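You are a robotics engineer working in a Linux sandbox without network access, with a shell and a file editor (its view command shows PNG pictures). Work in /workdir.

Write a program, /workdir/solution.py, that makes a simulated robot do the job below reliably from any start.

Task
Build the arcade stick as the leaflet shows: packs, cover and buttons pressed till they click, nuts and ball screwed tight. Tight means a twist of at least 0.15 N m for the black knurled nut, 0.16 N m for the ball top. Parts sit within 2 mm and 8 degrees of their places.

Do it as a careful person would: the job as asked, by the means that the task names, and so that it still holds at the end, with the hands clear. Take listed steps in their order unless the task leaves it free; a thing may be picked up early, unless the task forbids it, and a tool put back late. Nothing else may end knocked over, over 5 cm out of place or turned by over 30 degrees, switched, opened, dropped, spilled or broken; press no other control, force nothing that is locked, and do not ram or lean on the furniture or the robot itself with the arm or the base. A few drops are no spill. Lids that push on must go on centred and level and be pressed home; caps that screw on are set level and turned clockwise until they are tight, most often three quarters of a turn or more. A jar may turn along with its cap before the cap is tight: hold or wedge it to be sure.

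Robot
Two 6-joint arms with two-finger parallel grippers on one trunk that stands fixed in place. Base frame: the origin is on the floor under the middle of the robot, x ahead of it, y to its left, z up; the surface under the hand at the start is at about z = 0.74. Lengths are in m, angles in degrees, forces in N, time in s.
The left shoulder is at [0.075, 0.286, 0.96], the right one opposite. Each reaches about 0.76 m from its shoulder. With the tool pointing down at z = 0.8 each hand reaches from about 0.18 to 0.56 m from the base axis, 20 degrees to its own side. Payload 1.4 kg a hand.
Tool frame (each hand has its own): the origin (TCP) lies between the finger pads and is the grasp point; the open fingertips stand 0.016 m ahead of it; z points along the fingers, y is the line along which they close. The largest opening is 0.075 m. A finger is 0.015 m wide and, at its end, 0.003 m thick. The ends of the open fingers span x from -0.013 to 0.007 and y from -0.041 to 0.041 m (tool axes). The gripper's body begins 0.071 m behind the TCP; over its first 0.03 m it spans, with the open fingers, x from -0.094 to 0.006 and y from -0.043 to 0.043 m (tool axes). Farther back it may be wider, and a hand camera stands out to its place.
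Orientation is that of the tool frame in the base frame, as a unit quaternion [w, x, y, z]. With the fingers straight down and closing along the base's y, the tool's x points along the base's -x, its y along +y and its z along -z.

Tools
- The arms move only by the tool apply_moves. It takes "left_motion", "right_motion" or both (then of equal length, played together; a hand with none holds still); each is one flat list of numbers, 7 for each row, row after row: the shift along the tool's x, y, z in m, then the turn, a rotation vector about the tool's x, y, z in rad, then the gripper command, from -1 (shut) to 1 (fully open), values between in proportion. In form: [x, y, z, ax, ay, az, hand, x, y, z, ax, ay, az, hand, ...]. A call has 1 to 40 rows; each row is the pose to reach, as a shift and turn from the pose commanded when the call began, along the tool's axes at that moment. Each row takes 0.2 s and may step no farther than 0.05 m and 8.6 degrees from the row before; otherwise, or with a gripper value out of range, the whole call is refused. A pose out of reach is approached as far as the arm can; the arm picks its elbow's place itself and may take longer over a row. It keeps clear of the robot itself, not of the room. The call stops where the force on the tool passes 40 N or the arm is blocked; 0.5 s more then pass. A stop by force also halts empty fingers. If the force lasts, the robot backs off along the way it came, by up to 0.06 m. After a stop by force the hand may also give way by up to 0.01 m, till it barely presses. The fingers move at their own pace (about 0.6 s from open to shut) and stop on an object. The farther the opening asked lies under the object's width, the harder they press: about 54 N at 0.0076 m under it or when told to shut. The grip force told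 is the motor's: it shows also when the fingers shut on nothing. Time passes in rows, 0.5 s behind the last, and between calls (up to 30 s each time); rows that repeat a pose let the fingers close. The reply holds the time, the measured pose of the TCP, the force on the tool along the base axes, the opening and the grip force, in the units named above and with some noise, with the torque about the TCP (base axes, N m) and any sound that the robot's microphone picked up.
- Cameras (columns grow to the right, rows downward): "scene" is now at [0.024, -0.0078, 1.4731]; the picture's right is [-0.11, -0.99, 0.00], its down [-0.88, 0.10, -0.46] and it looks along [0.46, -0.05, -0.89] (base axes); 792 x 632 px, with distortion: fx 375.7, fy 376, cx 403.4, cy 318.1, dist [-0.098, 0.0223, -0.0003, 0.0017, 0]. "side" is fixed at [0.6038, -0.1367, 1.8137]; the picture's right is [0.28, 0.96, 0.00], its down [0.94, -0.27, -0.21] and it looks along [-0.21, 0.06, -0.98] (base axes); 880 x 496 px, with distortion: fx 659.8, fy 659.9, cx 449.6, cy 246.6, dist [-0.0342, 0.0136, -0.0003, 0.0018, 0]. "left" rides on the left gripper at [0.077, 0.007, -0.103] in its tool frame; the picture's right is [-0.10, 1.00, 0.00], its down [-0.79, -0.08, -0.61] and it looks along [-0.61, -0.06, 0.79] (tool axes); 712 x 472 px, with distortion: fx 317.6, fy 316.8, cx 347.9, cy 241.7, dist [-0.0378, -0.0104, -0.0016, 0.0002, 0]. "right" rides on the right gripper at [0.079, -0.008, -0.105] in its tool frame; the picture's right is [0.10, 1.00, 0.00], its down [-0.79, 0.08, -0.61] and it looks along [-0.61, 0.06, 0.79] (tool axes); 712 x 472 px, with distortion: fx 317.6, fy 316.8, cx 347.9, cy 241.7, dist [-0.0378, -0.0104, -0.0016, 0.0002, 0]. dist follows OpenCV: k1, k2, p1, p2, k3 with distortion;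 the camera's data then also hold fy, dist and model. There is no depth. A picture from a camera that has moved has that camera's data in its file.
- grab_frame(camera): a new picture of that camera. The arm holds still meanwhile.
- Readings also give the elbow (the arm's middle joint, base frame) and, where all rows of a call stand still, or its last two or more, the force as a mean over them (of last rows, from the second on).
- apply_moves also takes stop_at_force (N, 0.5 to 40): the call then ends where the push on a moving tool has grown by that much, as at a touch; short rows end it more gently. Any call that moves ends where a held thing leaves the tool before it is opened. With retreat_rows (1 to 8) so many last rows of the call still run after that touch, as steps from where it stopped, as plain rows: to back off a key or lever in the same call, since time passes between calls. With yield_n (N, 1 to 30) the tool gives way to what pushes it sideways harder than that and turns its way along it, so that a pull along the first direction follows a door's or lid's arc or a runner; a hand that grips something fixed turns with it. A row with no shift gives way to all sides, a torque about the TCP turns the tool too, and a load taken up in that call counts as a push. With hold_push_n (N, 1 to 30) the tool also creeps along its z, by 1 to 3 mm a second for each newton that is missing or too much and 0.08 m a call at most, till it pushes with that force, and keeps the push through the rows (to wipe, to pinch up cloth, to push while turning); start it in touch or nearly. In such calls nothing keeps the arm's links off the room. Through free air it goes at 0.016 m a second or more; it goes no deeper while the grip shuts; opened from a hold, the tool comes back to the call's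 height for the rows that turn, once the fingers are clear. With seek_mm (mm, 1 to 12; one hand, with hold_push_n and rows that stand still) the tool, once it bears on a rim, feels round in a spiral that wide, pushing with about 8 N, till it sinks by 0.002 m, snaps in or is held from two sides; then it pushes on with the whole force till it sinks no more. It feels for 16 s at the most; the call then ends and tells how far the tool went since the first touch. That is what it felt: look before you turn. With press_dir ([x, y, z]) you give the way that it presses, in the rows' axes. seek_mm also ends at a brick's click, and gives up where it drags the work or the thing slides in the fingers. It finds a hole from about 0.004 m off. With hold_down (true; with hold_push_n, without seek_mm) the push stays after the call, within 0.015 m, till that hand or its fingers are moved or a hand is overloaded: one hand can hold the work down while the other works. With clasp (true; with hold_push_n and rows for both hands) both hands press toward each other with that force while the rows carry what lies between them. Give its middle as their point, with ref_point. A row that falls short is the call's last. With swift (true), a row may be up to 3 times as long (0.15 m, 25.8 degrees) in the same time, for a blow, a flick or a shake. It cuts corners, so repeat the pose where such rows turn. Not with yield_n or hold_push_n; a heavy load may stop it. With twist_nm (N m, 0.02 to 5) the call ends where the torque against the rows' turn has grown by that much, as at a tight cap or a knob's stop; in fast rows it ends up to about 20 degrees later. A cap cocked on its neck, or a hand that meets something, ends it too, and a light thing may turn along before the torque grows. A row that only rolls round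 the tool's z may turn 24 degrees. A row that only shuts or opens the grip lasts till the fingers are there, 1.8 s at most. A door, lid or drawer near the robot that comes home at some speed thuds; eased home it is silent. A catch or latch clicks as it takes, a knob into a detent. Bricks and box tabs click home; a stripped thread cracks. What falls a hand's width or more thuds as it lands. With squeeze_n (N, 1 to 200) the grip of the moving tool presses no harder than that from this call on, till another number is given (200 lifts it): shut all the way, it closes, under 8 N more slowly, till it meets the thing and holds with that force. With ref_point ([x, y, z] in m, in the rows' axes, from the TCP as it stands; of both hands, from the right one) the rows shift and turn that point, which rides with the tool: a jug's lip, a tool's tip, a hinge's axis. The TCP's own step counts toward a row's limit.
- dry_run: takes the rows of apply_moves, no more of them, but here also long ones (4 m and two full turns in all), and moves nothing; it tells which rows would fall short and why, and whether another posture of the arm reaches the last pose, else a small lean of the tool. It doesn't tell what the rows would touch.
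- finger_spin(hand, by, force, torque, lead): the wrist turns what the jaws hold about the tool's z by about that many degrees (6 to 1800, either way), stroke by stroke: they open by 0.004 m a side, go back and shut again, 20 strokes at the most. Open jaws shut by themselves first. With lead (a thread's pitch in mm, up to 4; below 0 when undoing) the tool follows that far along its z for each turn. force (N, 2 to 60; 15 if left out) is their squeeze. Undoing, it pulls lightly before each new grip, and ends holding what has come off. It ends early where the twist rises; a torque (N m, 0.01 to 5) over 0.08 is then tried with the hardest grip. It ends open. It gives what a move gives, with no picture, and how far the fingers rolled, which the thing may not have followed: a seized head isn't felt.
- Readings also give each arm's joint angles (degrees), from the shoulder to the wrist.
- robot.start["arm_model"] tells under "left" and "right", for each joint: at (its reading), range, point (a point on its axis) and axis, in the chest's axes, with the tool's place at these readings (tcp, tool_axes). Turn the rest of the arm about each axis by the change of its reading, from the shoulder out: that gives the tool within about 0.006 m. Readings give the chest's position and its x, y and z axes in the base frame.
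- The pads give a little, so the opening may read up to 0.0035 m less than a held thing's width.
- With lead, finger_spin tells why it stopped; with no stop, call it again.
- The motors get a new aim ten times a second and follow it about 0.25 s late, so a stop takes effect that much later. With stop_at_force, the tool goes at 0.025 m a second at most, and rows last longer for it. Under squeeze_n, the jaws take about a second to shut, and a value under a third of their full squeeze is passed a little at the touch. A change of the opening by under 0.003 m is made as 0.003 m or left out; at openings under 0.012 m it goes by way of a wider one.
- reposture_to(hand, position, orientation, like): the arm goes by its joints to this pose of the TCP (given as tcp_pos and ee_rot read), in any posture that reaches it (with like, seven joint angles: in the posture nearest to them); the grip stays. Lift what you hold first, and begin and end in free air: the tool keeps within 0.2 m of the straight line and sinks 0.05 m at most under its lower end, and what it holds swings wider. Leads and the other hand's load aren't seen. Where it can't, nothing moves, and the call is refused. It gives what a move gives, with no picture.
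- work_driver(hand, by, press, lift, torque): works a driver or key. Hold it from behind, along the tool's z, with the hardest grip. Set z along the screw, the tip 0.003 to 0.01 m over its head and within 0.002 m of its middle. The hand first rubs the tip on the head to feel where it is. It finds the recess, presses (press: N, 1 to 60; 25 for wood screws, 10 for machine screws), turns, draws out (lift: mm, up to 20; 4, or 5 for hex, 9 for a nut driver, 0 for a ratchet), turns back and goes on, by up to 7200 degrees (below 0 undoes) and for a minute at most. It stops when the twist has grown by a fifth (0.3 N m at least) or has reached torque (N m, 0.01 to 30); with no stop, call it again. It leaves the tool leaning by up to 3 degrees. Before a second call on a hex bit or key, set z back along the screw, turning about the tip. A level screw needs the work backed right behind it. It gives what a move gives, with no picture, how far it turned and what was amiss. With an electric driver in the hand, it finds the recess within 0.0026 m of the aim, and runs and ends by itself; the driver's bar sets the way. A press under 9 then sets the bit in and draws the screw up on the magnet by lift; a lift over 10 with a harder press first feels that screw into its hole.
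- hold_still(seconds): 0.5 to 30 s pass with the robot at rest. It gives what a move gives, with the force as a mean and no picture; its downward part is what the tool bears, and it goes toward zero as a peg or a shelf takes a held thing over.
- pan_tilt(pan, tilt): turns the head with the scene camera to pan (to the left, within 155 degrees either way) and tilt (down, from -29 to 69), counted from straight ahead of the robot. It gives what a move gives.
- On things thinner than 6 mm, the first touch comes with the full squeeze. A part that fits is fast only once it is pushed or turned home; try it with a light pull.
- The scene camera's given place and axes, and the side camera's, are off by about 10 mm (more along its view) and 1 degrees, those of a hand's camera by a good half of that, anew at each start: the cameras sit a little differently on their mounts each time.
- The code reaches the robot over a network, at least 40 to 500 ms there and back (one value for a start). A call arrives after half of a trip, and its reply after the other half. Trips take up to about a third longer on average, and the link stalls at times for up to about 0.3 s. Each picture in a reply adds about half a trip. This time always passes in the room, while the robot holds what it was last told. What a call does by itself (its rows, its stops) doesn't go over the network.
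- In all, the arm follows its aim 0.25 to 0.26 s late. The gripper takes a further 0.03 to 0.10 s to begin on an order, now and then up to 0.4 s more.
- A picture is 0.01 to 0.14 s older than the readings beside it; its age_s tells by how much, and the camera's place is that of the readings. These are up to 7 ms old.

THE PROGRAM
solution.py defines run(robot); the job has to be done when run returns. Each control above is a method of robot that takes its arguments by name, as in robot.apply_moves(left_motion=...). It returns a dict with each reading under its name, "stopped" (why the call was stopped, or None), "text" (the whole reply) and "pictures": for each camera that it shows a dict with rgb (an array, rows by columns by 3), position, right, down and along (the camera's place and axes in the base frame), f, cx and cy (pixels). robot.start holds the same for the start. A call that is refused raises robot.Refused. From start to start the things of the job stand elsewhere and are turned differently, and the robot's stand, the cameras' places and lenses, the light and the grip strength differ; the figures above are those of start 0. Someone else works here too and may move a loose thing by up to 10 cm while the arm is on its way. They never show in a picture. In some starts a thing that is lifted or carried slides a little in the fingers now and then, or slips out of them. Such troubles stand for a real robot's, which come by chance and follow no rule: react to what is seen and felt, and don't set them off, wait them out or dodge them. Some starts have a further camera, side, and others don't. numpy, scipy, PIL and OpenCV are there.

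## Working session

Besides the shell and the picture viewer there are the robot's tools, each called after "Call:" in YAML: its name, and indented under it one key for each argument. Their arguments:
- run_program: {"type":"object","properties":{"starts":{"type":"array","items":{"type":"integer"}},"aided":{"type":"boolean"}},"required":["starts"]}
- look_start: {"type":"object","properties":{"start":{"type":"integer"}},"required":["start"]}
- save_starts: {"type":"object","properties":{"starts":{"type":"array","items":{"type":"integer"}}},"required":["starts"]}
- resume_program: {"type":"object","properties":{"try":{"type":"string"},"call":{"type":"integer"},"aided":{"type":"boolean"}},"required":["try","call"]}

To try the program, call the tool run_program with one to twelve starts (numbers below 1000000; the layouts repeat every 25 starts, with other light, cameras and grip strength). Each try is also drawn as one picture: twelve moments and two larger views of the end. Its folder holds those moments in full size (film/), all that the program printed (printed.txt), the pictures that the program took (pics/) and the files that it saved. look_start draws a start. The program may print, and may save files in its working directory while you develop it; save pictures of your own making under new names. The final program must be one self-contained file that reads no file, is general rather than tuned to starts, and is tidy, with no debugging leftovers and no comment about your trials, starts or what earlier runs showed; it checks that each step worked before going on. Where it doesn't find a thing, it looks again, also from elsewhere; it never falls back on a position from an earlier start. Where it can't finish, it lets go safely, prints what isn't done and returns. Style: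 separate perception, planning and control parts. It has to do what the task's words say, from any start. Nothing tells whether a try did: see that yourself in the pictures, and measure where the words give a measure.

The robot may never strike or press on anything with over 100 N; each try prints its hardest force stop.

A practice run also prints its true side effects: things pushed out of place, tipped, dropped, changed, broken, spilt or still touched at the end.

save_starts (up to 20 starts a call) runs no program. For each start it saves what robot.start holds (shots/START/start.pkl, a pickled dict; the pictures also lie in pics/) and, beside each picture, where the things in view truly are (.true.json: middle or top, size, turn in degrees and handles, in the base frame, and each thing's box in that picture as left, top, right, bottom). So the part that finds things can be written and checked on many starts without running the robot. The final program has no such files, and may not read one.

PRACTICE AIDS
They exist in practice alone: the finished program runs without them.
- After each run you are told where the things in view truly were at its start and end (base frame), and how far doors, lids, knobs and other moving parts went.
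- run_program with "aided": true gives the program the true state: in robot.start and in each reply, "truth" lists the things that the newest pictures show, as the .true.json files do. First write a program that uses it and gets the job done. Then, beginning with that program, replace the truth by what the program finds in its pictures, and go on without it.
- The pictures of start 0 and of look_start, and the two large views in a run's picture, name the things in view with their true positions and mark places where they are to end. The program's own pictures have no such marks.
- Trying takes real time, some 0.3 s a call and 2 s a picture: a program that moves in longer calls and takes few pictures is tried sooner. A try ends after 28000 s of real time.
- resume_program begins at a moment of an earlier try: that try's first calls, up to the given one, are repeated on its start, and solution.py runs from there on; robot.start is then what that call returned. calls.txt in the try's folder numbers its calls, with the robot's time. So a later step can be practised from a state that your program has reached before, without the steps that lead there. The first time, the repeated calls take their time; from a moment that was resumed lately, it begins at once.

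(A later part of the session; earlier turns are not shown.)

View /workdir/v/a.png

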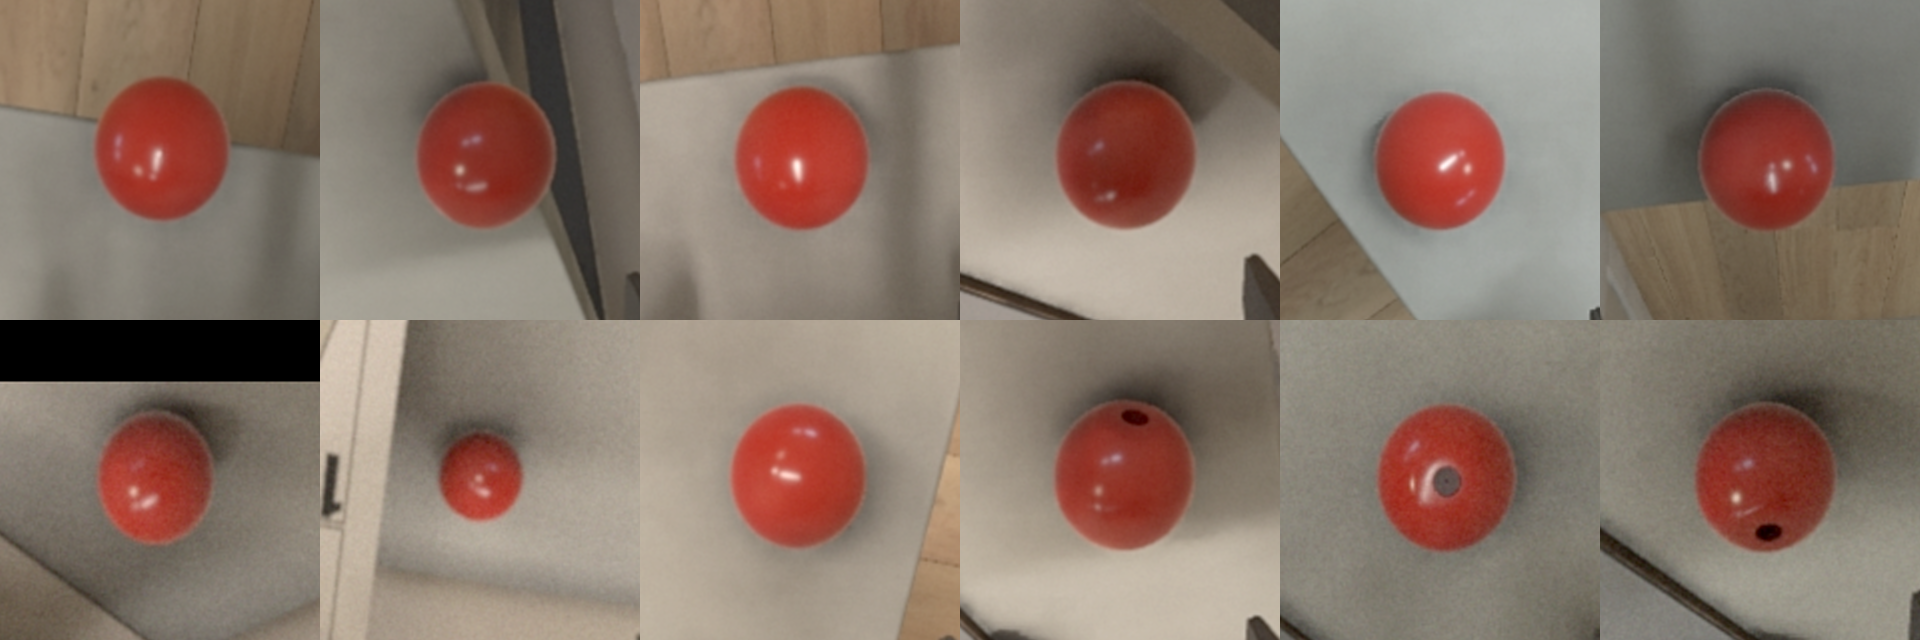

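```bash
cd /workdir && ls -la . src dev runs && wc -l src/*.py dev/*.py && cat src/a_geometry.py src/b_arm.py
```

```text
.:
total 120
drwxr-xr-x  9 agent agent  4096 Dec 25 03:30 .
drwxr-xr-x 22 root  root   4096 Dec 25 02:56 ..
drwxr-xr-x  2 agent agent  4096 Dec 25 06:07 dev
drwxr-xr-x  2 agent agent  4096 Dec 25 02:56 pics
drwxr-xr-x 54 agent agent  4096 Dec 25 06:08 runs
drwxr-xr-x 27 agent agent  4096 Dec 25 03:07 shots
-rw-r--r--  1 agent agent 82740 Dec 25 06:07 solution.py
drwxr-xr-x  2 agent agent  4096 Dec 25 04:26 src
drwxr-xr-x  3 agent agent  4096 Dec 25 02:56 start0
drwxr-xr-x  3 agent agent  4096 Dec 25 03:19 v

dev:
total 552
drwxr-xr-x 2 agent agent   4096 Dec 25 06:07 .
drwxr-xr-x 9 agent agent   4096 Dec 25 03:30 ..
-rw-r--r-- 1 agent agent   1600 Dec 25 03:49 arm0.py
-rw-r--r-- 1 agent agent   1756 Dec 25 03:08 base0.py
-rw-r--r-- 1 agent agent    495 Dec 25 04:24 build.py
-rw-r--r-- 1 agent agent 355334 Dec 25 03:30 cal.pkl
-rw-r--r-- 1 agent agent   1452 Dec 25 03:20 cam0.py
-rw-r--r-- 1 agent agent   6139 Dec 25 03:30 caseba.py
-rw-r--r-- 1 agent agent   2625 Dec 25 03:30 core0.py
-rw-r--r-- 1 agent agent   2362 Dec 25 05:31 devhead.py
-rw-r--r-- 1 agent agent    647 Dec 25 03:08 e1.py
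-rw-r--r-- 1 agent agent   1803 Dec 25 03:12 e2.py
-rw-r--r-- 1 agent agent   2073 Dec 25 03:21 e3.py
-rw-r--r-- 1 agent agent   2691 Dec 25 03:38 e4.py
-rw-r--r-- 1 agent agent   2473 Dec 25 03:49 e5.py
-rw-r--r-- 1 agent agent   2383 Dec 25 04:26 e6.py
-rw-r--r-- 1 agent agent   8835 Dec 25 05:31 e7.py
-rw-r--r-- 1 agent agent   1049 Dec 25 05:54 e8.py
-rw-r--r-- 1 agent agent   1236 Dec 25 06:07 e9.py
-rw-r--r-- 1 agent agent   2311 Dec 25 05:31 fake.py
-rw-r--r-- 1 agent agent   5358 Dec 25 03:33 fingba.py
-rw-r--r-- 1 agent agent   1728 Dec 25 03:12 kin0.py
-rw-r--r-- 1 agent agent   3408 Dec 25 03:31 kinfit.py
-rw-r--r-- 1 agent agent   2400 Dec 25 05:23 lib.py
-rw-r--r-- 1 agent agent    844 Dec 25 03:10 mont.py
-rw-r--r-- 1 agent agent   2339 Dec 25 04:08 t_cal.py
-rw-r--r-- 1 agent agent   3790 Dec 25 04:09 t_dims.py
-rw-r--r-- 1 agent agent   1489 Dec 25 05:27 t_fric.py
-rw-r--r-- 1 agent agent   2186 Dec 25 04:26 t_plan.py
-rw-r--r-- 1 agent agent    691 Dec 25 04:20 t_reach.py
-rw-r--r-- 1 agent agent    710 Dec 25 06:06 t_scenes.py
-rw-r--r-- 1 agent agent  65949 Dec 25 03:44 truth.pkl

runs:
total 216
drwxr-xr-x 54 agent agent 4096 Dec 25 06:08 .
drwxr-xr-x  9 agent agent 4096 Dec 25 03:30 ..
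drwxr-xr-x  4 agent agent 4096 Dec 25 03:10 003_start0
drwxr-xr-x  4 agent agent 4096 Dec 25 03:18 004_start0
drwxr-xr-x  4 agent agent 4096 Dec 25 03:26 005_start0
drwxr-xr-x  4 agent agent 4096 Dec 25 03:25 005_start20
drwxr-xr-x  4 agent agent 4096 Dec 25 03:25 005_start4
drwxr-xr-x  4 agent agent 4096 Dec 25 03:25 005_start9
drwxr-xr-x  4 agent agent 4096 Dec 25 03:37 006_start0
drwxr-xr-x  4 agent agent 4096 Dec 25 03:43 007_start0
drwxr-xr-x  4 agent agent 4096 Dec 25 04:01 008_start0
drwxr-xr-x  4 agent agent 4096 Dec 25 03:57 008_start3
drwxr-xr-x  4 agent agent 4096 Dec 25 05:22 009_start1
drwxr-xr-x  4 agent agent 4096 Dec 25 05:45 010_start101
drwxr-xr-x  4 agent agent 4096 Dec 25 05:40 010_start126
drwxr-xr-x  4 agent agent 4096 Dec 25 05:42 010_start151
drwxr-xr-x  4 agent agent 4096 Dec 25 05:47 010_start176
drwxr-xr-x  4 agent agent 4096 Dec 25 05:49 010_start201
drwxr-xr-x  4 agent agent 4096 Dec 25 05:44 010_start226
drwxr-xr-x  4 agent agent 4096 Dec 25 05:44 010_start251
drwxr-xr-x  4 agent agent 4096 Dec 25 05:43 010_start26
drwxr-xr-x  4 agent agent 4096 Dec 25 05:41 010_start276
drwxr-xr-x  4 agent agent 4096 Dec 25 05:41 010_start301
drwxr-xr-x  4 agent agent 4096 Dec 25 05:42 010_start51
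drwxr-xr-x  4 agent agent 4096 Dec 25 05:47 010_start76
drwxr-xr-x  4 agent agent 4096 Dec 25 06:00 011_start325
drwxr-xr-x  4 agent agent 4096 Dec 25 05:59 011_start327
drwxr-xr-x  4 agent agent 4096 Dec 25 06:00 011_start328
drwxr-xr-x  4 agent agent 4096 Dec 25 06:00 011_start329
drwxr-xr-x  4 agent agent 4096 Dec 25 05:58 011_start330
drwxr-xr-x  4 agent agent 4096 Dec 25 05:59 011_start331
drwxr-xr-x  4 agent agent 4096 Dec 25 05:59 011_start332
drwxr-xr-x  4 agent agent 4096 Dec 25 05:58 011_start333
drwxr-xr-x  4 agent agent 4096 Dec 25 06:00 011_start334
drwxr-xr-x  4 agent agent 4096 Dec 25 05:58 011_start335
drwxr-xr-x  4 agent agent 4096 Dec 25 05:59 011_start336
drwxr-xr-x  4 agent agent 4096 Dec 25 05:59 011_start337
drwxr-xr-x  4 agent agent 4096 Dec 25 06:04 012_start338
drwxr-xr-x  4 agent agent 4096 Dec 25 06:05 012_start339
drwxr-xr-x  4 agent agent 4096 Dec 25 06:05 012_start340
drwxr-xr-x  4 agent agent 4096 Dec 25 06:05 012_start341
drwxr-xr-x  4 agent agent 4096 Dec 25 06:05 012_start342
drwxr-xr-x  4 agent agent 4096 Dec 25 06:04 012_start343
drwxr-xr-x  4 agent agent 4096 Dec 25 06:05 012_start344
drwxr-xr-x  4 agent agent 4096 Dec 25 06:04 012_start345
drwxr-xr-x  4 agent agent 4096 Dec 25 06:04 012_start346
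drwxr-xr-x  4 agent agent 4096 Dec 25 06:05 012_start347
drwxr-xr-x  4 agent agent 4096 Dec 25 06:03 012_start348
drwxr-xr-x  4 agent agent 4096 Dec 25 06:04 012_start349
drwxr-xr-x  4 agent agent 4096 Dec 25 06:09 013_start1
drwxr-xr-x  4 agent agent 4096 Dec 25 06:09 013_start2
drwxr-xr-x  4 agent agent 4096 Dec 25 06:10 013_start3
drwxr-xr-x  4 agent agent 4096 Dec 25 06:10 013_start5
drwxr-xr-x  4 agent agent 4096 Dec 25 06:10 013_start6

src:
total 100
drwxr-xr-x 2 agent agent  4096 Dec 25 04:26 .
drwxr-xr-x 9 agent agent  4096 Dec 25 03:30 ..
-rw-r--r-- 1 agent agent  3689 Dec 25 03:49 a_geometry.py
-rw-r--r-- 1 agent agent  3921 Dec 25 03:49 b_arm.py
-rw-r--r-- 1 agent agent  6311 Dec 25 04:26 c_shapes.py
-rw-r--r-- 1 agent agent  9510 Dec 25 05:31 d_things.py
-rw-r--r-- 1 agent agent  9958 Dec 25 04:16 e_pictures.py
-rw-r--r-- 1 agent agent  7087 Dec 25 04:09 f_calibration.py
-rw-r--r-- 1 agent agent  2982 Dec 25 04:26 g_world.py
-rw-r--r-- 1 agent agent  1765 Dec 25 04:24 h_parts.py
-rw-r--r-- 1 agent agent 14928 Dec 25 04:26 i_planning.py
-rw-r--r-- 1 agent agent 11649 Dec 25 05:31 j_control.py
-rw-r--r-- 1 agent agent  7340 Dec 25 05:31 k_job.py
   131 src/a_geometry.py
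    74 src/b_arm.py
   140 src/c_shapes.py
   171 src/d_things.py
   192 src/e_pictures.py
   130 src/f_calibration.py
    70 src/g_world.py
    31 src/h_parts.py
   255 src/i_planning.py
   216 src/j_control.py
   146 src/k_job.py
    28 dev/arm0.py
    31 dev/base0.py
     8 dev/build.py
    23 dev/cam0.py
    91 dev/caseba.py
    45 dev/core0.py
    38 dev/devhead.py
    15 dev/e1.py
    29 dev/e2.py
    36 dev/e3.py
    43 dev/e4.py
    37 dev/e5.py
    37 dev/e6.py
    98 dev/e7.py
    15 dev/e8.py
    15 dev/e9.py
    25 dev/fake.py
    75 dev/fingba.py
    32 dev/kin0.py
    53 dev/kinfit.py
    33 dev/lib.py
    19 dev/mont.py
    30 dev/t_cal.py
    42 dev/t_dims.py
    28 dev/t_fric.py
    33 dev/t_plan.py
    14 dev/t_reach.py
     8 dev/t_scenes.py
  2537 total
"""Builds the arcade stick that the leaflet shows.

The file has five parts: geometry and models, perception, planning, control, and the job itself.
Lengths are in metres and angles in degrees. A pose is a 4 x 4 matrix; most helpers take stacks of them.
"""
import itertools
from dataclasses import dataclass, field

import cv2
import numpy as np
from scipy.spatial.transform import Rotation

cv2.setNumThreads(1)

# ======================================================================================================================
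# Geometry
# ======================================================================================================================

MM = 1e-3
DEG = np.pi / 180
X, Y, Z = np.eye(3)


def norm(v):
    return np.linalg.norm(v, axis=-1)


def unit(v):
    v = np.asarray(v, float)
    return v / np.maximum(norm(v), 1e-12)[..., None]


def dot(a, b):
    return (a * b).sum(-1)


def angle_between(a, b):
    return np.arccos(np.clip(dot(unit(a), unit(b)), -1, 1)) / DEG


def pose(rotation=np.eye(3), place=(0, 0, 0)):
    rotation, place = np.asarray(rotation, float), np.asarray(place, float)
    result = np.zeros(np.broadcast_shapes(rotation.shape[:-2], place.shape[:-1]) + (4, 4))
    result[..., :3, :3], result[..., :3, 3], result[..., 3, 3] = rotation, place, 1
    return result


def shift(x=0.0, y=0.0, z=0.0):
    return pose(place=np.stack(np.broadcast_arrays(x, y, z), -1))


def rotation_of(vector):
    vector = np.array(vector, float)
    return Rotation.from_rotvec(vector.reshape(-1, 3)).as_matrix().reshape(vector.shape[:-1] + (3, 3))


def turn(axis, degrees):
    return pose(rotation_of(np.asarray(degrees, float)[..., None] * DEG * axis))


def twist(step):
    """The pose of a shift and a rotation vector."""
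    step = np.asarray(step, float)
    return pose(rotation_of(step[..., 3:]), step[..., :3])


def untwist(frame):
    vector = Rotation.from_matrix(frame[..., :3, :3].reshape(-1, 3, 3)).as_rotvec()
    return np.concatenate([place_of(frame), vector.reshape(frame.shape[:-2] + (3,))], -1)


def place_of(frame):
    return frame[..., :3, 3]


def axis_of(frame, index=2):
    return frame[..., :3, index]


def inverse(frame):
    rotation = np.swapaxes(frame[..., :3, :3], -1, -2)
    return pose(rotation, -(rotation @ frame[..., :3, 3:])[..., 0])


def swing(frame, vectors):
    return np.asarray(vectors, float) @ np.swapaxes(frame[..., :3, :3], -1, -2)


def carry(frame, points):
    return swing(frame, points) + (place_of(frame) if frame.ndim == 2 else place_of(frame)[..., None, :])


def moved(frame, offset):
    return pose(place=offset) @ frame


def about(point, rotation):
    return pose(place=point) @ rotation @ pose(place=-np.asarray(point))


def swing_onto(start, end):
    """The shortest turn that takes one direction to another."""
    normal = np.cross(start, end)
    normal = np.where(norm(normal)[..., None] < 1e-9, np.cross(start, [0.48, 0.6, 0.64]), normal)
    return turn(unit(normal), angle_between(start, end))


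def between(first, second, shares):
    step = untwist(inverse(first) @ second)
    return first @ twist(np.multiply.outer(shares, step))


def gap(first, second):
    """Distance and angle between two poses."""
    step = untwist(inverse(first) @ second)
    return norm(step[..., :3]), norm(step[..., 3:]) / DEG


def grid(*ranges):
    return np.stack(np.meshgrid(*ranges, indexing="ij"), -1).reshape(-1, len(ranges))


def products(first, second):
    return (first.reshape(-1, 1, 4, 4) @ second.reshape(1, -1, 4, 4)).reshape(-1, 4, 4)


def circle(count):
    angles = np.arange(count) * 2 * np.pi / count
    return np.stack([np.cos(angles), np.sin(angles)], -1)


# ======================================================================================================================
# Model of the arms
# ======================================================================================================================

SIDES = {"left": 1.0, "right": -1.0}
JOINT_LIMITS = np.array([[-148, 173], [-88, 118], [2, 175], [-88, 88], [2, 178], [-118, 118]], float)
UPPER_ARM, FOREARM, FOREARM_BEND, WRIST, HAND, FINGER_BEND = 0.264, 0.245, 0.06, 0.074, 0.1663, 0.044
SHOULDER_ARM = 0.02
FULL_OPENING = 0.075
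POINTING_DOWN = turn(Y, 180)
LINK_MASSES = np.array([1.2, 1.0, 0.45, 0.35, 0.7])


def shoulder_of(hand):
    return np.array([0.06, 0.3 * SIDES[hand], 0.96])


def tool_pose(place, yaw, pitch=0.0):
    """The fingers point down, leaning away from the hand's camera by `pitch`."""
    return pose(place=place) @ turn(Z, yaw) @ turn(Y, -np.asarray(pitch, float)) @ POINTING_DOWN


def chain(hand, joints):
    """The tool's pose, and a point on each joint's axis and its direction."""
    side, q = SIDES[hand], np.moveaxis(np.asarray(joints, float), -1, 0)
    links = [(shoulder_of(hand), -side * Z, q[0]), (SHOULDER_ARM * X, Y, q[1]), (UPPER_ARM * Z, Y, q[2] - 90),
             (FOREARM * X + FOREARM_BEND * Z, Y, q[3]), (WRIST * X, side * Z, q[4] - 90), (HAND / 2 * X, -side * X, q[5])]
    frame, points, axes = np.eye(4), [], []
    for offset, axis, angle in links:
        frame = frame @ pose(place=offset) @ turn(axis, angle)
        points.append(place_of(frame))
        axes.append(frame[..., :3, :3] @ axis)
    tool = frame @ shift(HAND / 2) @ turn(Y, 90) @ shift(FINGER_BEND)
    return tool, np.stack(points, -2), np.stack(axes, -2)


def solve_joints(hand, tool):
    """The joint angles that give a pose of the tool; NaN where it is too far away."""
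    side, along, across = SIDES[hand], axis_of(tool), axis_of(tool, 0)
    wrist = place_of(tool) - HAND * along - FINGER_BEND * across - shoulder_of(hand)
    heading = np.arctan2(wrist[..., 1], wrist[..., 0])
    outward = np.stack([np.cos(heading), np.sin(heading), 0 * heading], -1)
    sideways = np.cross(Z, outward)
    yaw = np.arcsin(np.clip(dot(along, sideways), -1, 1))
    pitch = np.arctan2(-along[..., 2], dot(along, outward))
    pitch = np.where(pitch < -np.pi / 2, pitch + 2 * np.pi, pitch)
    out, up = dot(wrist, outward) - SHOULDER_ARM - WRIST * np.cos(pitch), wrist[..., 2] + WRIST * np.sin(pitch)
    forearm = np.hypot(FOREARM, FOREARM_BEND)
    cosine = (out ** 2 + up ** 2 - UPPER_ARM ** 2 - forearm ** 2) / (2 * UPPER_ARM * forearm)
    bend = np.arccos(np.where(abs(cosine) <= 1, cosine, np.nan))
    shoulder = np.arctan2(out, up) - np.arctan2(forearm * np.sin(bend), UPPER_ARM + forearm * np.cos(bend))
    elbow = bend + np.arctan2(FOREARM_BEND, FOREARM)
    unrolled = -np.sin(pitch)[..., None] * outward - np.cos(pitch)[..., None] * Z
    roll = np.arctan2(dot(np.cross(unrolled, across), along), dot(unrolled, across))
    return np.stack([-side * heading, shoulder, elbow, pitch - shoulder - elbow + np.pi / 2,
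                     np.pi / 2 + side * yaw, -side * roll], -1) / DEG


def jacobian(hand, joints):
    """Shift and turn of the tool (rows) for a radian of each joint (columns)."""
    tool, points, axes = chain(hand, joints)
    return np.swapaxes(np.concatenate([np.cross(axes, place_of(tool)[..., None, :] - points), axes], -1), -1, -2)


def gravity_torques(hand, joints):
    tool, points, axes = chain(hand, joints)
    gripper = place_of(tool @ shift(-0.03, 0, -0.095))
    centres = np.stack([points[..., 1:3, :].mean(-2), points[..., 2:4, :].mean(-2), points[..., 4, :],
                        points[..., 5, :], gripper], -2)
    moments = np.cross(centres[..., None, :, :] - points[..., None, :], -9.81 * LINK_MASSES[:, None] * Z)
    borne = np.arange(1, 6) >= np.arange(6)[:, None]
    return (dot(moments, axes[..., None, :]) * borne).sum(-1)
```

```bash
cd /workdir && cat src/c_shapes.py src/d_things.py
```

```text
# ======================================================================================================================
# Shapes
# ======================================================================================================================

BRIGHT = np.ones(3) / 3
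SMOOTH, CREASE, MARK = range(3)
EDGE = np.dtype([("point", float, 3), ("tangent", float, 3), ("outward", float, 3), ("faces", float, (2, 3)),
                 ("tint", float, 3), ("sort", int), ("piece", int)])


def edge_samples(starts, ends, spacing, **fields):
    """Points along straight edges, each with the fields of its edge."""
    starts, ends = np.reshape(starts, (-1, 3)), np.reshape(ends, (-1, 3))
    counts = np.maximum(1, np.round(norm(ends - starts) / spacing)).astype(int)
    edges = np.zeros(len(starts), EDGE)
    edges["point"], edges["tangent"], edges["piece"] = starts, ends - starts, -1
    for name, value in fields.items():
        edges[name] = value
    edges = np.repeat(edges, counts)
    edges["point"] += edges["tangent"] * np.concatenate([(np.arange(n) + 0.5) / n for n in counts])[:, None]
    edges["tangent"] = unit(edges["tangent"])
    return edges


def rectangle(half_x, half_y):
    return np.array([[1, 1], [-1, 1], [-1, -1], [1, -1]]) * [half_x, half_y]


def level(outline, z):
    return np.c_[outline, np.full(len(outline), z)] * MM


def mark(outline, z, tint, facing=1, spacing=3):
    """The border of a hole or label (mm) on a level face. `tint` weighs the colours that are stronger inside it."""
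    starts = level(outline, z)
    ends = np.roll(starts, -1, 0)
    return edge_samples(starts, ends, spacing * MM, outward=unit(np.cross(ends - starts, Z)), faces=facing * Z,
                        tint=tint, sort=MARK)


class Piece:
    """A convex solid, given as level outlines from the bottom up."""

    def __init__(self, rings, is_round):
        self.rings, self.is_round = np.array(rings), is_round
        self.corners = self.rings.reshape(-1, 3)
        self.following = np.roll(self.rings, -1, 1)
        self.walls = unit(np.cross((self.following - self.rings)[:-1], np.diff(self.rings, axis=0)))
        self.normals = np.vstack([self.walls.reshape(-1, 3), Z, -Z])
        self.offsets = (self.corners @ self.normals.T).max(0)
        self.middle = (self.corners.max(0) + self.corners.min(0)) / 2
        self.half = np.ptp(self.corners, axis=0) / 2

    def edges(self, spacing):
        cap = np.broadcast_to(Z, self.walls[:1].shape)
        tiers = np.concatenate([-cap, self.walls, cap])
        starts = np.concatenate([self.rings, self.rings[:-1]])
        ends = np.concatenate([self.following, self.rings[1:]])
        faces = np.concatenate([np.stack([tiers[:-1], tiers[1:]], -2),
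                                np.stack([np.roll(self.walls, 1, 1), self.walls], -2)]).reshape(-1, 2, 3)
        sort = np.where(angle_between(faces[:, 0], faces[:, 1]) > 50, CREASE, SMOOTH)
        return edge_samples(starts, ends, spacing, faces=faces, outward=unit(faces.sum(1)), sort=sort)

    def crossing(self, eyes, points):
        """Whether each line of sight meets the solid, and at what share of the way to its point."""
        rate = (points - eyes) @ self.normals.T
        share = (self.offsets - 0.1 * MM - eyes @ self.normals.T) / np.where(abs(rate) < 1e-9, 1e-9, rate)
        enters, leaves = np.where(rate < 0, share, -np.inf).max(-1), np.where(rate > 0, share, np.inf).min(-1)
        return enters < leaves, enters

    def distance(self, points):
        """From the box or cylinder round the solid; below zero inside it."""
        points = abs(points - self.middle)
        if self.is_round:
            beyond = np.stack([np.hypot(points[..., 0], points[..., 1]), points[..., 2]], -1) - self.half[1:]
        else:
            beyond = points - self.half
        return norm(np.maximum(beyond, 0)) + np.minimum(beyond.max(-1), 0)


class Globe(Piece):
    def distance(self, points):
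        return norm(points) - norm(self.corners).max()


def lathe(*profile, sort=Piece):
    """A turned piece, from pairs of radius and height in mm."""
    return sort([level(circle(32) * radius, z) for radius, z in profile], True)


def ball(radius, foot):
    angles = np.linspace(np.arccos(-foot / radius), 174 * DEG, 14)
    return lathe(*zip(radius * np.sin(angles), -radius * np.cos(angles)), sort=Globe)


def rod(radius, bottom, top):
    return lathe((radius, bottom), (radius, top))


def block(length, width, bottom, top, at=(0, 0)):
    return Piece([level(rectangle(length / 2, width / 2) + at, z) for z in (bottom, top)], False)


class Shape:
    """Convex pieces and marks, with the edges that a camera can see of them."""

    def __init__(self, pieces, marks=(), tint=(0, 0, 0), spacing=3):
        self.pieces, self.tint = list(pieces), np.array(tint, float)
        edges = [piece.edges(spacing * MM) for piece in self.pieces]
        for index, own in enumerate(edges):
            own["piece"] = index
        self.edges = np.concatenate(edges + list(marks))
        self.corners = np.vstack([piece.corners for piece in self.pieces] or [self.edges["point"]])
        self.radius = norm(self.corners).max()

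    def seen_from(self, eye):
        """The edges in view. Those of the outline take the shape's tint."""
        facing = dot(self.edges["faces"], (eye - self.edges["point"])[:, None]) > 0
        facing |= ~self.edges["faces"].any(-1)
        outline = facing[:, 0] != facing[:, 1]
        chosen = outline | (facing[:, 0] & (self.edges["sort"] != SMOOTH))
        edges, outline = self.edges[chosen], outline[chosen]
        hidden = np.zeros(len(edges), bool)
        for index, piece in enumerate(self.pieces if len(self.pieces) > 1 else ()):
            meets, share = piece.crossing(eye, edges["point"])
            meets &= edges["piece"] != index
            hidden |= meets & (share < 0.999)
            outline &= ~meets
        edges["tint"][outline] = self.tint
        edges["sort"][outline] = MARK
        return edges[~hidden]

    def distance(self, points):
        return np.min([piece.distance(points) for piece in self.pieces], 0)

    def depth(self, frame):
        """How far the shape reaches below its origin when it is turned like `frame`."""
        return -(frame[..., 2, :3] @ self.corners.T).min(-1)


# ======================================================================================================================
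# The hand and the things of the job (dimensions in mm)
# ======================================================================================================================

TABLE_TOP, MAT_TOP, WASHER_STAND_TOP, CASE_TOP = 0.740, 0.748, 0.7567, 0.798
FINGERTIP = 16 * MM
FINGER_RIDGE = np.array([[4.95, 2.79, 16.2], [5.09, 7.62, -11.25], [5.6, 22.1, -47.35]]) * MM
FINGER_BACK = np.array([[4.93, 0.06, 15.95], [-5.99, 0.1, 16.0], [-18.61, 0.08, 1.85], [-41.5, 1.57, -24.0]]) * MM


def finger_outline(opening):
    """The edges of the dark fingers that stand out against the room in the hand's own camera."""
    edges = []
    for side, (line, outward) in itertools.product((1, -1), ((FINGER_RIDGE, Y), (FINGER_BACK, -Y))):
        line = (line + opening / 2 * Y) * [1, side, 1]
        edges.append(edge_samples(line[:-1], line[1:], 2.5 * MM, outward=side * outward, tint=-BRIGHT, sort=MARK))
    return Shape([], edges)


def hand_hulls(opening):
    """Convex pieces that cover the fingers and the gripper's body in the hand's own camera."""
    sections = [[(x, y, z) for x in (front, back) for y in (-0.3, thick)] for front, back, thick, z in
                ((5.3, -6.5, 3.1, 16.5), (5.5, -30, 7.9, -11), (9, -75, 30, -64))]
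    fingers = [(np.vstack(sections[i:i + 2]) * MM + opening / 2 * Y) * [1, side, 1] for i in (0, 1) for side in (1, -1)]
    return fingers + [block(110, 130, -85, -58, at=(-43, 0)).corners]


def finger_spheres():
    """Spheres (x, y, z, radius) that fill the finger whose pad lies in the plane y = 0."""
    spheres = []
    for z in (14.6, 11, 6, 0, -7, -15, -25, -37, -50):
        radius = np.interp(z, (-53, -11, 16), (24.7, 7.6, 2.8)) / 2
        front, back = 6 - radius, np.interp(z, (-41, 2, 16), (-57, -19, -6.5)) + radius
        spheres += [(x, radius, z, radius) for x in np.linspace(back, front, int((front - back) / (radius + 2.5)) + 2)]
    return np.array(spheres) * MM


FINGER_SPHERES = finger_spheres()
BODY_SPHERES = np.array([(x, y, -88, 21) for x in (-79, -56, -33, -10) for y in (-33, -11, 11, 33)]
                        + [(-44, 0, -125, 44), (-44, 0, -175, 47), (-44, 0, -235, 52), (15, 0, -120, 17),
                           (45, 0, -115, 17), (78, 0, -104, 28)]) * MM


def hand_spheres(opening):
    finger = FINGER_SPHERES + [0, opening / 2, 0, 0]
    return np.vstack([finger, finger * [1, -1, 1, 1], BODY_SPHERES])


LARGE_HOLES = [(-4, -8), (10, -45), (10, -82), (4, -119), (-42, -8), (-28, -45), (-28, -82), (-34, -119)]
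SMALL_HOLES = [(62, -45), (62, -82), (62, -119)]
BATTERY_BAY, ENCODER_BAY, COVER_PLACE, LEVER_HOLE = (62, 103), (62, 48), (62, 76.5), (-28, 92)
STUDS = [(14, 92), (-70, 92)]

CASE_FACE = Shape([], [
    *[mark(circle(24) * 15 + at, 0, -BRIGHT, spacing=5) for at in LARGE_HOLES],
    *[mark(circle(24) * 12 + at, 0, -BRIGHT, spacing=5) for at in SMALL_HOLES],
    mark(rectangle(14.5, 24.5) + BATTERY_BAY, 0, -BRIGHT, spacing=5),
    mark(rectangle(14.5, 21.5) + ENCODER_BAY, 0, -BRIGHT, spacing=5),
    mark(rectangle(21.6, 21.6) + LEVER_HOLE, 0, -BRIGHT, spacing=5),
    mark(rectangle(2.1, 72) + (-75.8, -57.5), 0, -Y, spacing=8),
    mark(rectangle(95, 150), 0, BRIGHT, spacing=8)])
CASE_BODY = Shape([block(190, 300, -50, 0)])
CASE_STUDS = Shape([block(5, 5, 0, 12, at) for at in STUDS] + [block(36, 3, 0, 4, (62, y)) for y in (20, 133)])

# The bench round the case, in the case's frame: the mat's and the table's outlines and what stands on them.
MAT_AREA, TABLE_AREA = np.array([[-176, -370], [124, 370]]) * MM, np.array([[-201, -620], [330, 485]]) * MM
MAT = Shape([block(300, 740, -58, -50, (-26, 0))], tint=-BRIGHT, spacing=10)
TABLE = Shape([block(546, 1300, -100, -58, (72, -165))], spacing=100)
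PEGS = Shape([block(6, 6, -50, -41, (-64, y)) for y in (195, 315)])
WASHER_STAND, WASHER_STAND_PLACE = Shape([rod(10, -50, -41.5), rod(5.5, -41.5, -37.5)]), (-0.064, 0.255, 0)
CARD = Shape([block(12, 86, -50, -4, (120, 325))])
LEAFLET, LEAFLET_POSE = Shape([block(60, 424, -10, 302, (25, 0))], spacing=100), shift(0.135, 0, -0.05) @ turn(Y, 33)
CHEST = Shape([block(320, 860, 790, 882), block(120, 120, 882, 1500)], spacing=100)
SHOULDER = Shape([rod(75, -80, 300)], spacing=100)


def pinches(height, bite, width, closings=np.eye(4), cost=0.0):
    """Grasps that shut on a point of a part's axis, leaning by any angle; the fingertips pass it by `bite`."""
    tools = turn(Y, np.arange(0, 360, 7.5)) @ shift(0.3 * bite * MM, 0, bite * MM - FINGERTIP)
    return [(frame, width * MM, cost) for frame in shift(z=height * MM) @ products(closings, tools)]


class Kind:
    """A sort of part: its shape, how it may be grasped, the spins that leave it as it was, and how it can rest."""

    def __init__(self, name, shape, grasps, spins, rests):
        self.name, self.shape, self.spins, self.rests = name, shape, turn(Z, np.arange(spins) * 360 / spins), rests
        self.is_round = spins > 2
        frames, widths, costs = map(np.array, zip(*grasps))
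        free = np.ones(len(frames), bool)
        for width in np.unique(widths):
            spheres, chosen = hand_spheres(width + 2 * MM), widths == width
            free[chosen] = (shape.distance(carry(frames[chosen], spheres[:, :3])) - spheres[:, 3]).min(1) > 0
        self.grasps, self.widths, self.costs = frames[free], widths[free], costs[free]


UPRIGHT, ON_END, ON_SIDE, UPSIDE_DOWN = np.eye(4), turn(Y, 90), turn(X, 90), turn(X, 180)
BOTH_WAYS, CROSSWISE, FLATWISE = turn(Z, [0, 180]), turn(Z, [90, 270]), turn(X, [90, 270])
TINTS = {name: np.array(tint) / 2 for name, tint in dict(
    red=(1, -0.6, -0.4), orange=(0.8, 0, -0.8), yellow=(0.45, 0.45, -0.9), green=(-0.7, 1, -0.3),
    blue=(-0.8, 0, 0.8), purple=(0.25, -0.9, 0.65), white=2 * BRIGHT).items()}


def button(colour, hole):
    pieces = [lathe((hole - 1.5, -14.5), (hole - 0.35, -12.6), (hole - 0.35, 6.5)), rod(hole + 1.45, 6.5, 9.6),
              lathe((hole - 2.7, 9.6), (hole - 2.7, 12.6), (0.7 * hole - 2, 13.9), (2, 14.5))]
    grasps = pinches(8, 4, 2 * hole + 3) + pinches(8, 7, 2 * hole + 3, cost=-0.3)
    return Kind(f"{colour} button", Shape(pieces, tint=TINTS[colour]), grasps, 24, [UPRIGHT, turn(Y, 85), UPSIDE_DOWN])


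def pack(name, length, colour, stripe):
    shape = Shape([block(length - 0.3, 27.5, -9, 8.8)], [mark(rectangle(4, 11) + (length / 2 - 6.2, 0), 8.8, TINTS[stripe])],
                  TINTS[colour])
    grasps = (pinches(5, 3, 28, BOTH_WAYS) + pinches(5, 3, length, CROSSWISE, 0.5) + pinches(0, 4, 28, BOTH_WAYS, 0.5)
              + pinches(0, 4, length, CROSSWISE, 1) + pinches(0, 4, 18, FLATWISE, 1))
    return Kind(name, shape, grasps, 1, [UPRIGHT, ON_SIDE, inverse(ON_SIDE), UPSIDE_DOWN])


def bore(radius, z, facing=1):
    return mark(circle(16) * radius, z, -BRIGHT, facing)


BALL_RADIUS, BALL_FOOT = 17.5, -15.5

BATTERY = pack("battery pack", 48, "blue", "red")
ENCODER = pack("encoder", 42, "purple", "white")
COVER = Kind("bay cover", Shape([block(120.6, 41.8, -7, 6.9)], spacing=4), pinches(2, 4, 42), 2, [UPRIGHT, UPSIDE_DOWN])
LEVER = Kind("lever unit", Shape([block(40, 40, -34.5, -8), block(104, 54, -8, -6), rod(4.55, -6, 25.3), rod(2.6, 25.3, 34.3)],
                                 [mark(circle(12) * 3 + (x, 0), -6, -BRIGHT) for x in (-42, 42)], spacing=4),
             pinches(15, 9, 9, turn(Z, np.arange(0, 180, 15))), 2, [UPRIGHT])
NUT = Kind("nut", Shape([rod(6, -7, -3), rod(10.85, -3, 7)], [bore(2.7, 7), bore(2.7, -7, -1)]),
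           pinches(2, 5, 22) + pinches(2, 3, 22, cost=0.5), 24, [UPRIGHT, ON_END, UPSIDE_DOWN])
SLEEVE = Kind("sleeve", Shape([rod(6.85, -14.5, 14.4)], [bore(4.8, 14.4), bore(4.8, -14.5, -1)], BRIGHT),
              pinches(5, 7, 14) + pinches(0, 4, 14, cost=0.5), 24, [UPRIGHT, ON_END])
WASHER = Kind("dust washer", Shape([rod(19, -1, 1)], [mark(circle(16) * 7.5, 1, 0 * BRIGHT)]),
              pinches(0, 3.5, 38), 24, [UPRIGHT])
BALL = Kind("ball top", Shape([ball(BALL_RADIUS, BALL_FOOT)], [bore(3.1, BALL_FOOT, -1)], TINTS["red"]),
            pinches(0, 8, 35) + pinches(0, 8, 35, turn(X, [-40, -20, 20, 40]), 0.7), 24,
            [UPRIGHT] + list(turn(Y, [60, 90, 120, 150])))
BUTTONS = {colour: button(colour, 15) for colour in ("red", "yellow", "green", "blue")}
BUTTONS.update({colour: button(colour, 12) for colour in ("white", "orange")})


@dataclass
class Step:
    """One part's place on the case. Coming down, it meets its counterpart `entry` above that place, and the hand
    takes it down to `let_go` above it."""
    kind: Kind
    seat: np.ndarray
    entry: float
    let_go: float
    finish: str


def make_step(kind, at, z, entry, let_go, finish, yaw=0):
    return Step(kind, shift(at[0] * MM, at[1] * MM, z * MM) @ turn(Z, yaw), entry * MM, let_go * MM, finish)


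LEAFLET_STEPS = [
    make_step(BATTERY, BATTERY_BAY, 0, 9, 3, "press", 90),
    make_step(ENCODER, ENCODER_BAY, 0, 9, 3, "press", 90),
    make_step(COVER, COVER_PLACE, 7, 9, 1, "press", 90),
    make_step(LEVER, LEVER_HOLE, 8, 27, 0, "none"),
    *[make_step(NUT, at, 9, 10, 5, "screw") for at in STUDS],
    make_step(SLEEVE, LEVER_HOLE, 16.5, 40, 32, "none"),
    make_step(WASHER, LEVER_HOLE, 3, 29, 20, "none"),
    make_step(BALL, LEVER_HOLE, 49, 10, 7, "screw"),
    *[make_step(BUTTONS[colour], at, -6.5, 21, 10, "press") for colour, at in zip(
        "white orange white red yellow green blue green blue red yellow".split(), SMALL_HOLES + LARGE_HOLES)]]
```

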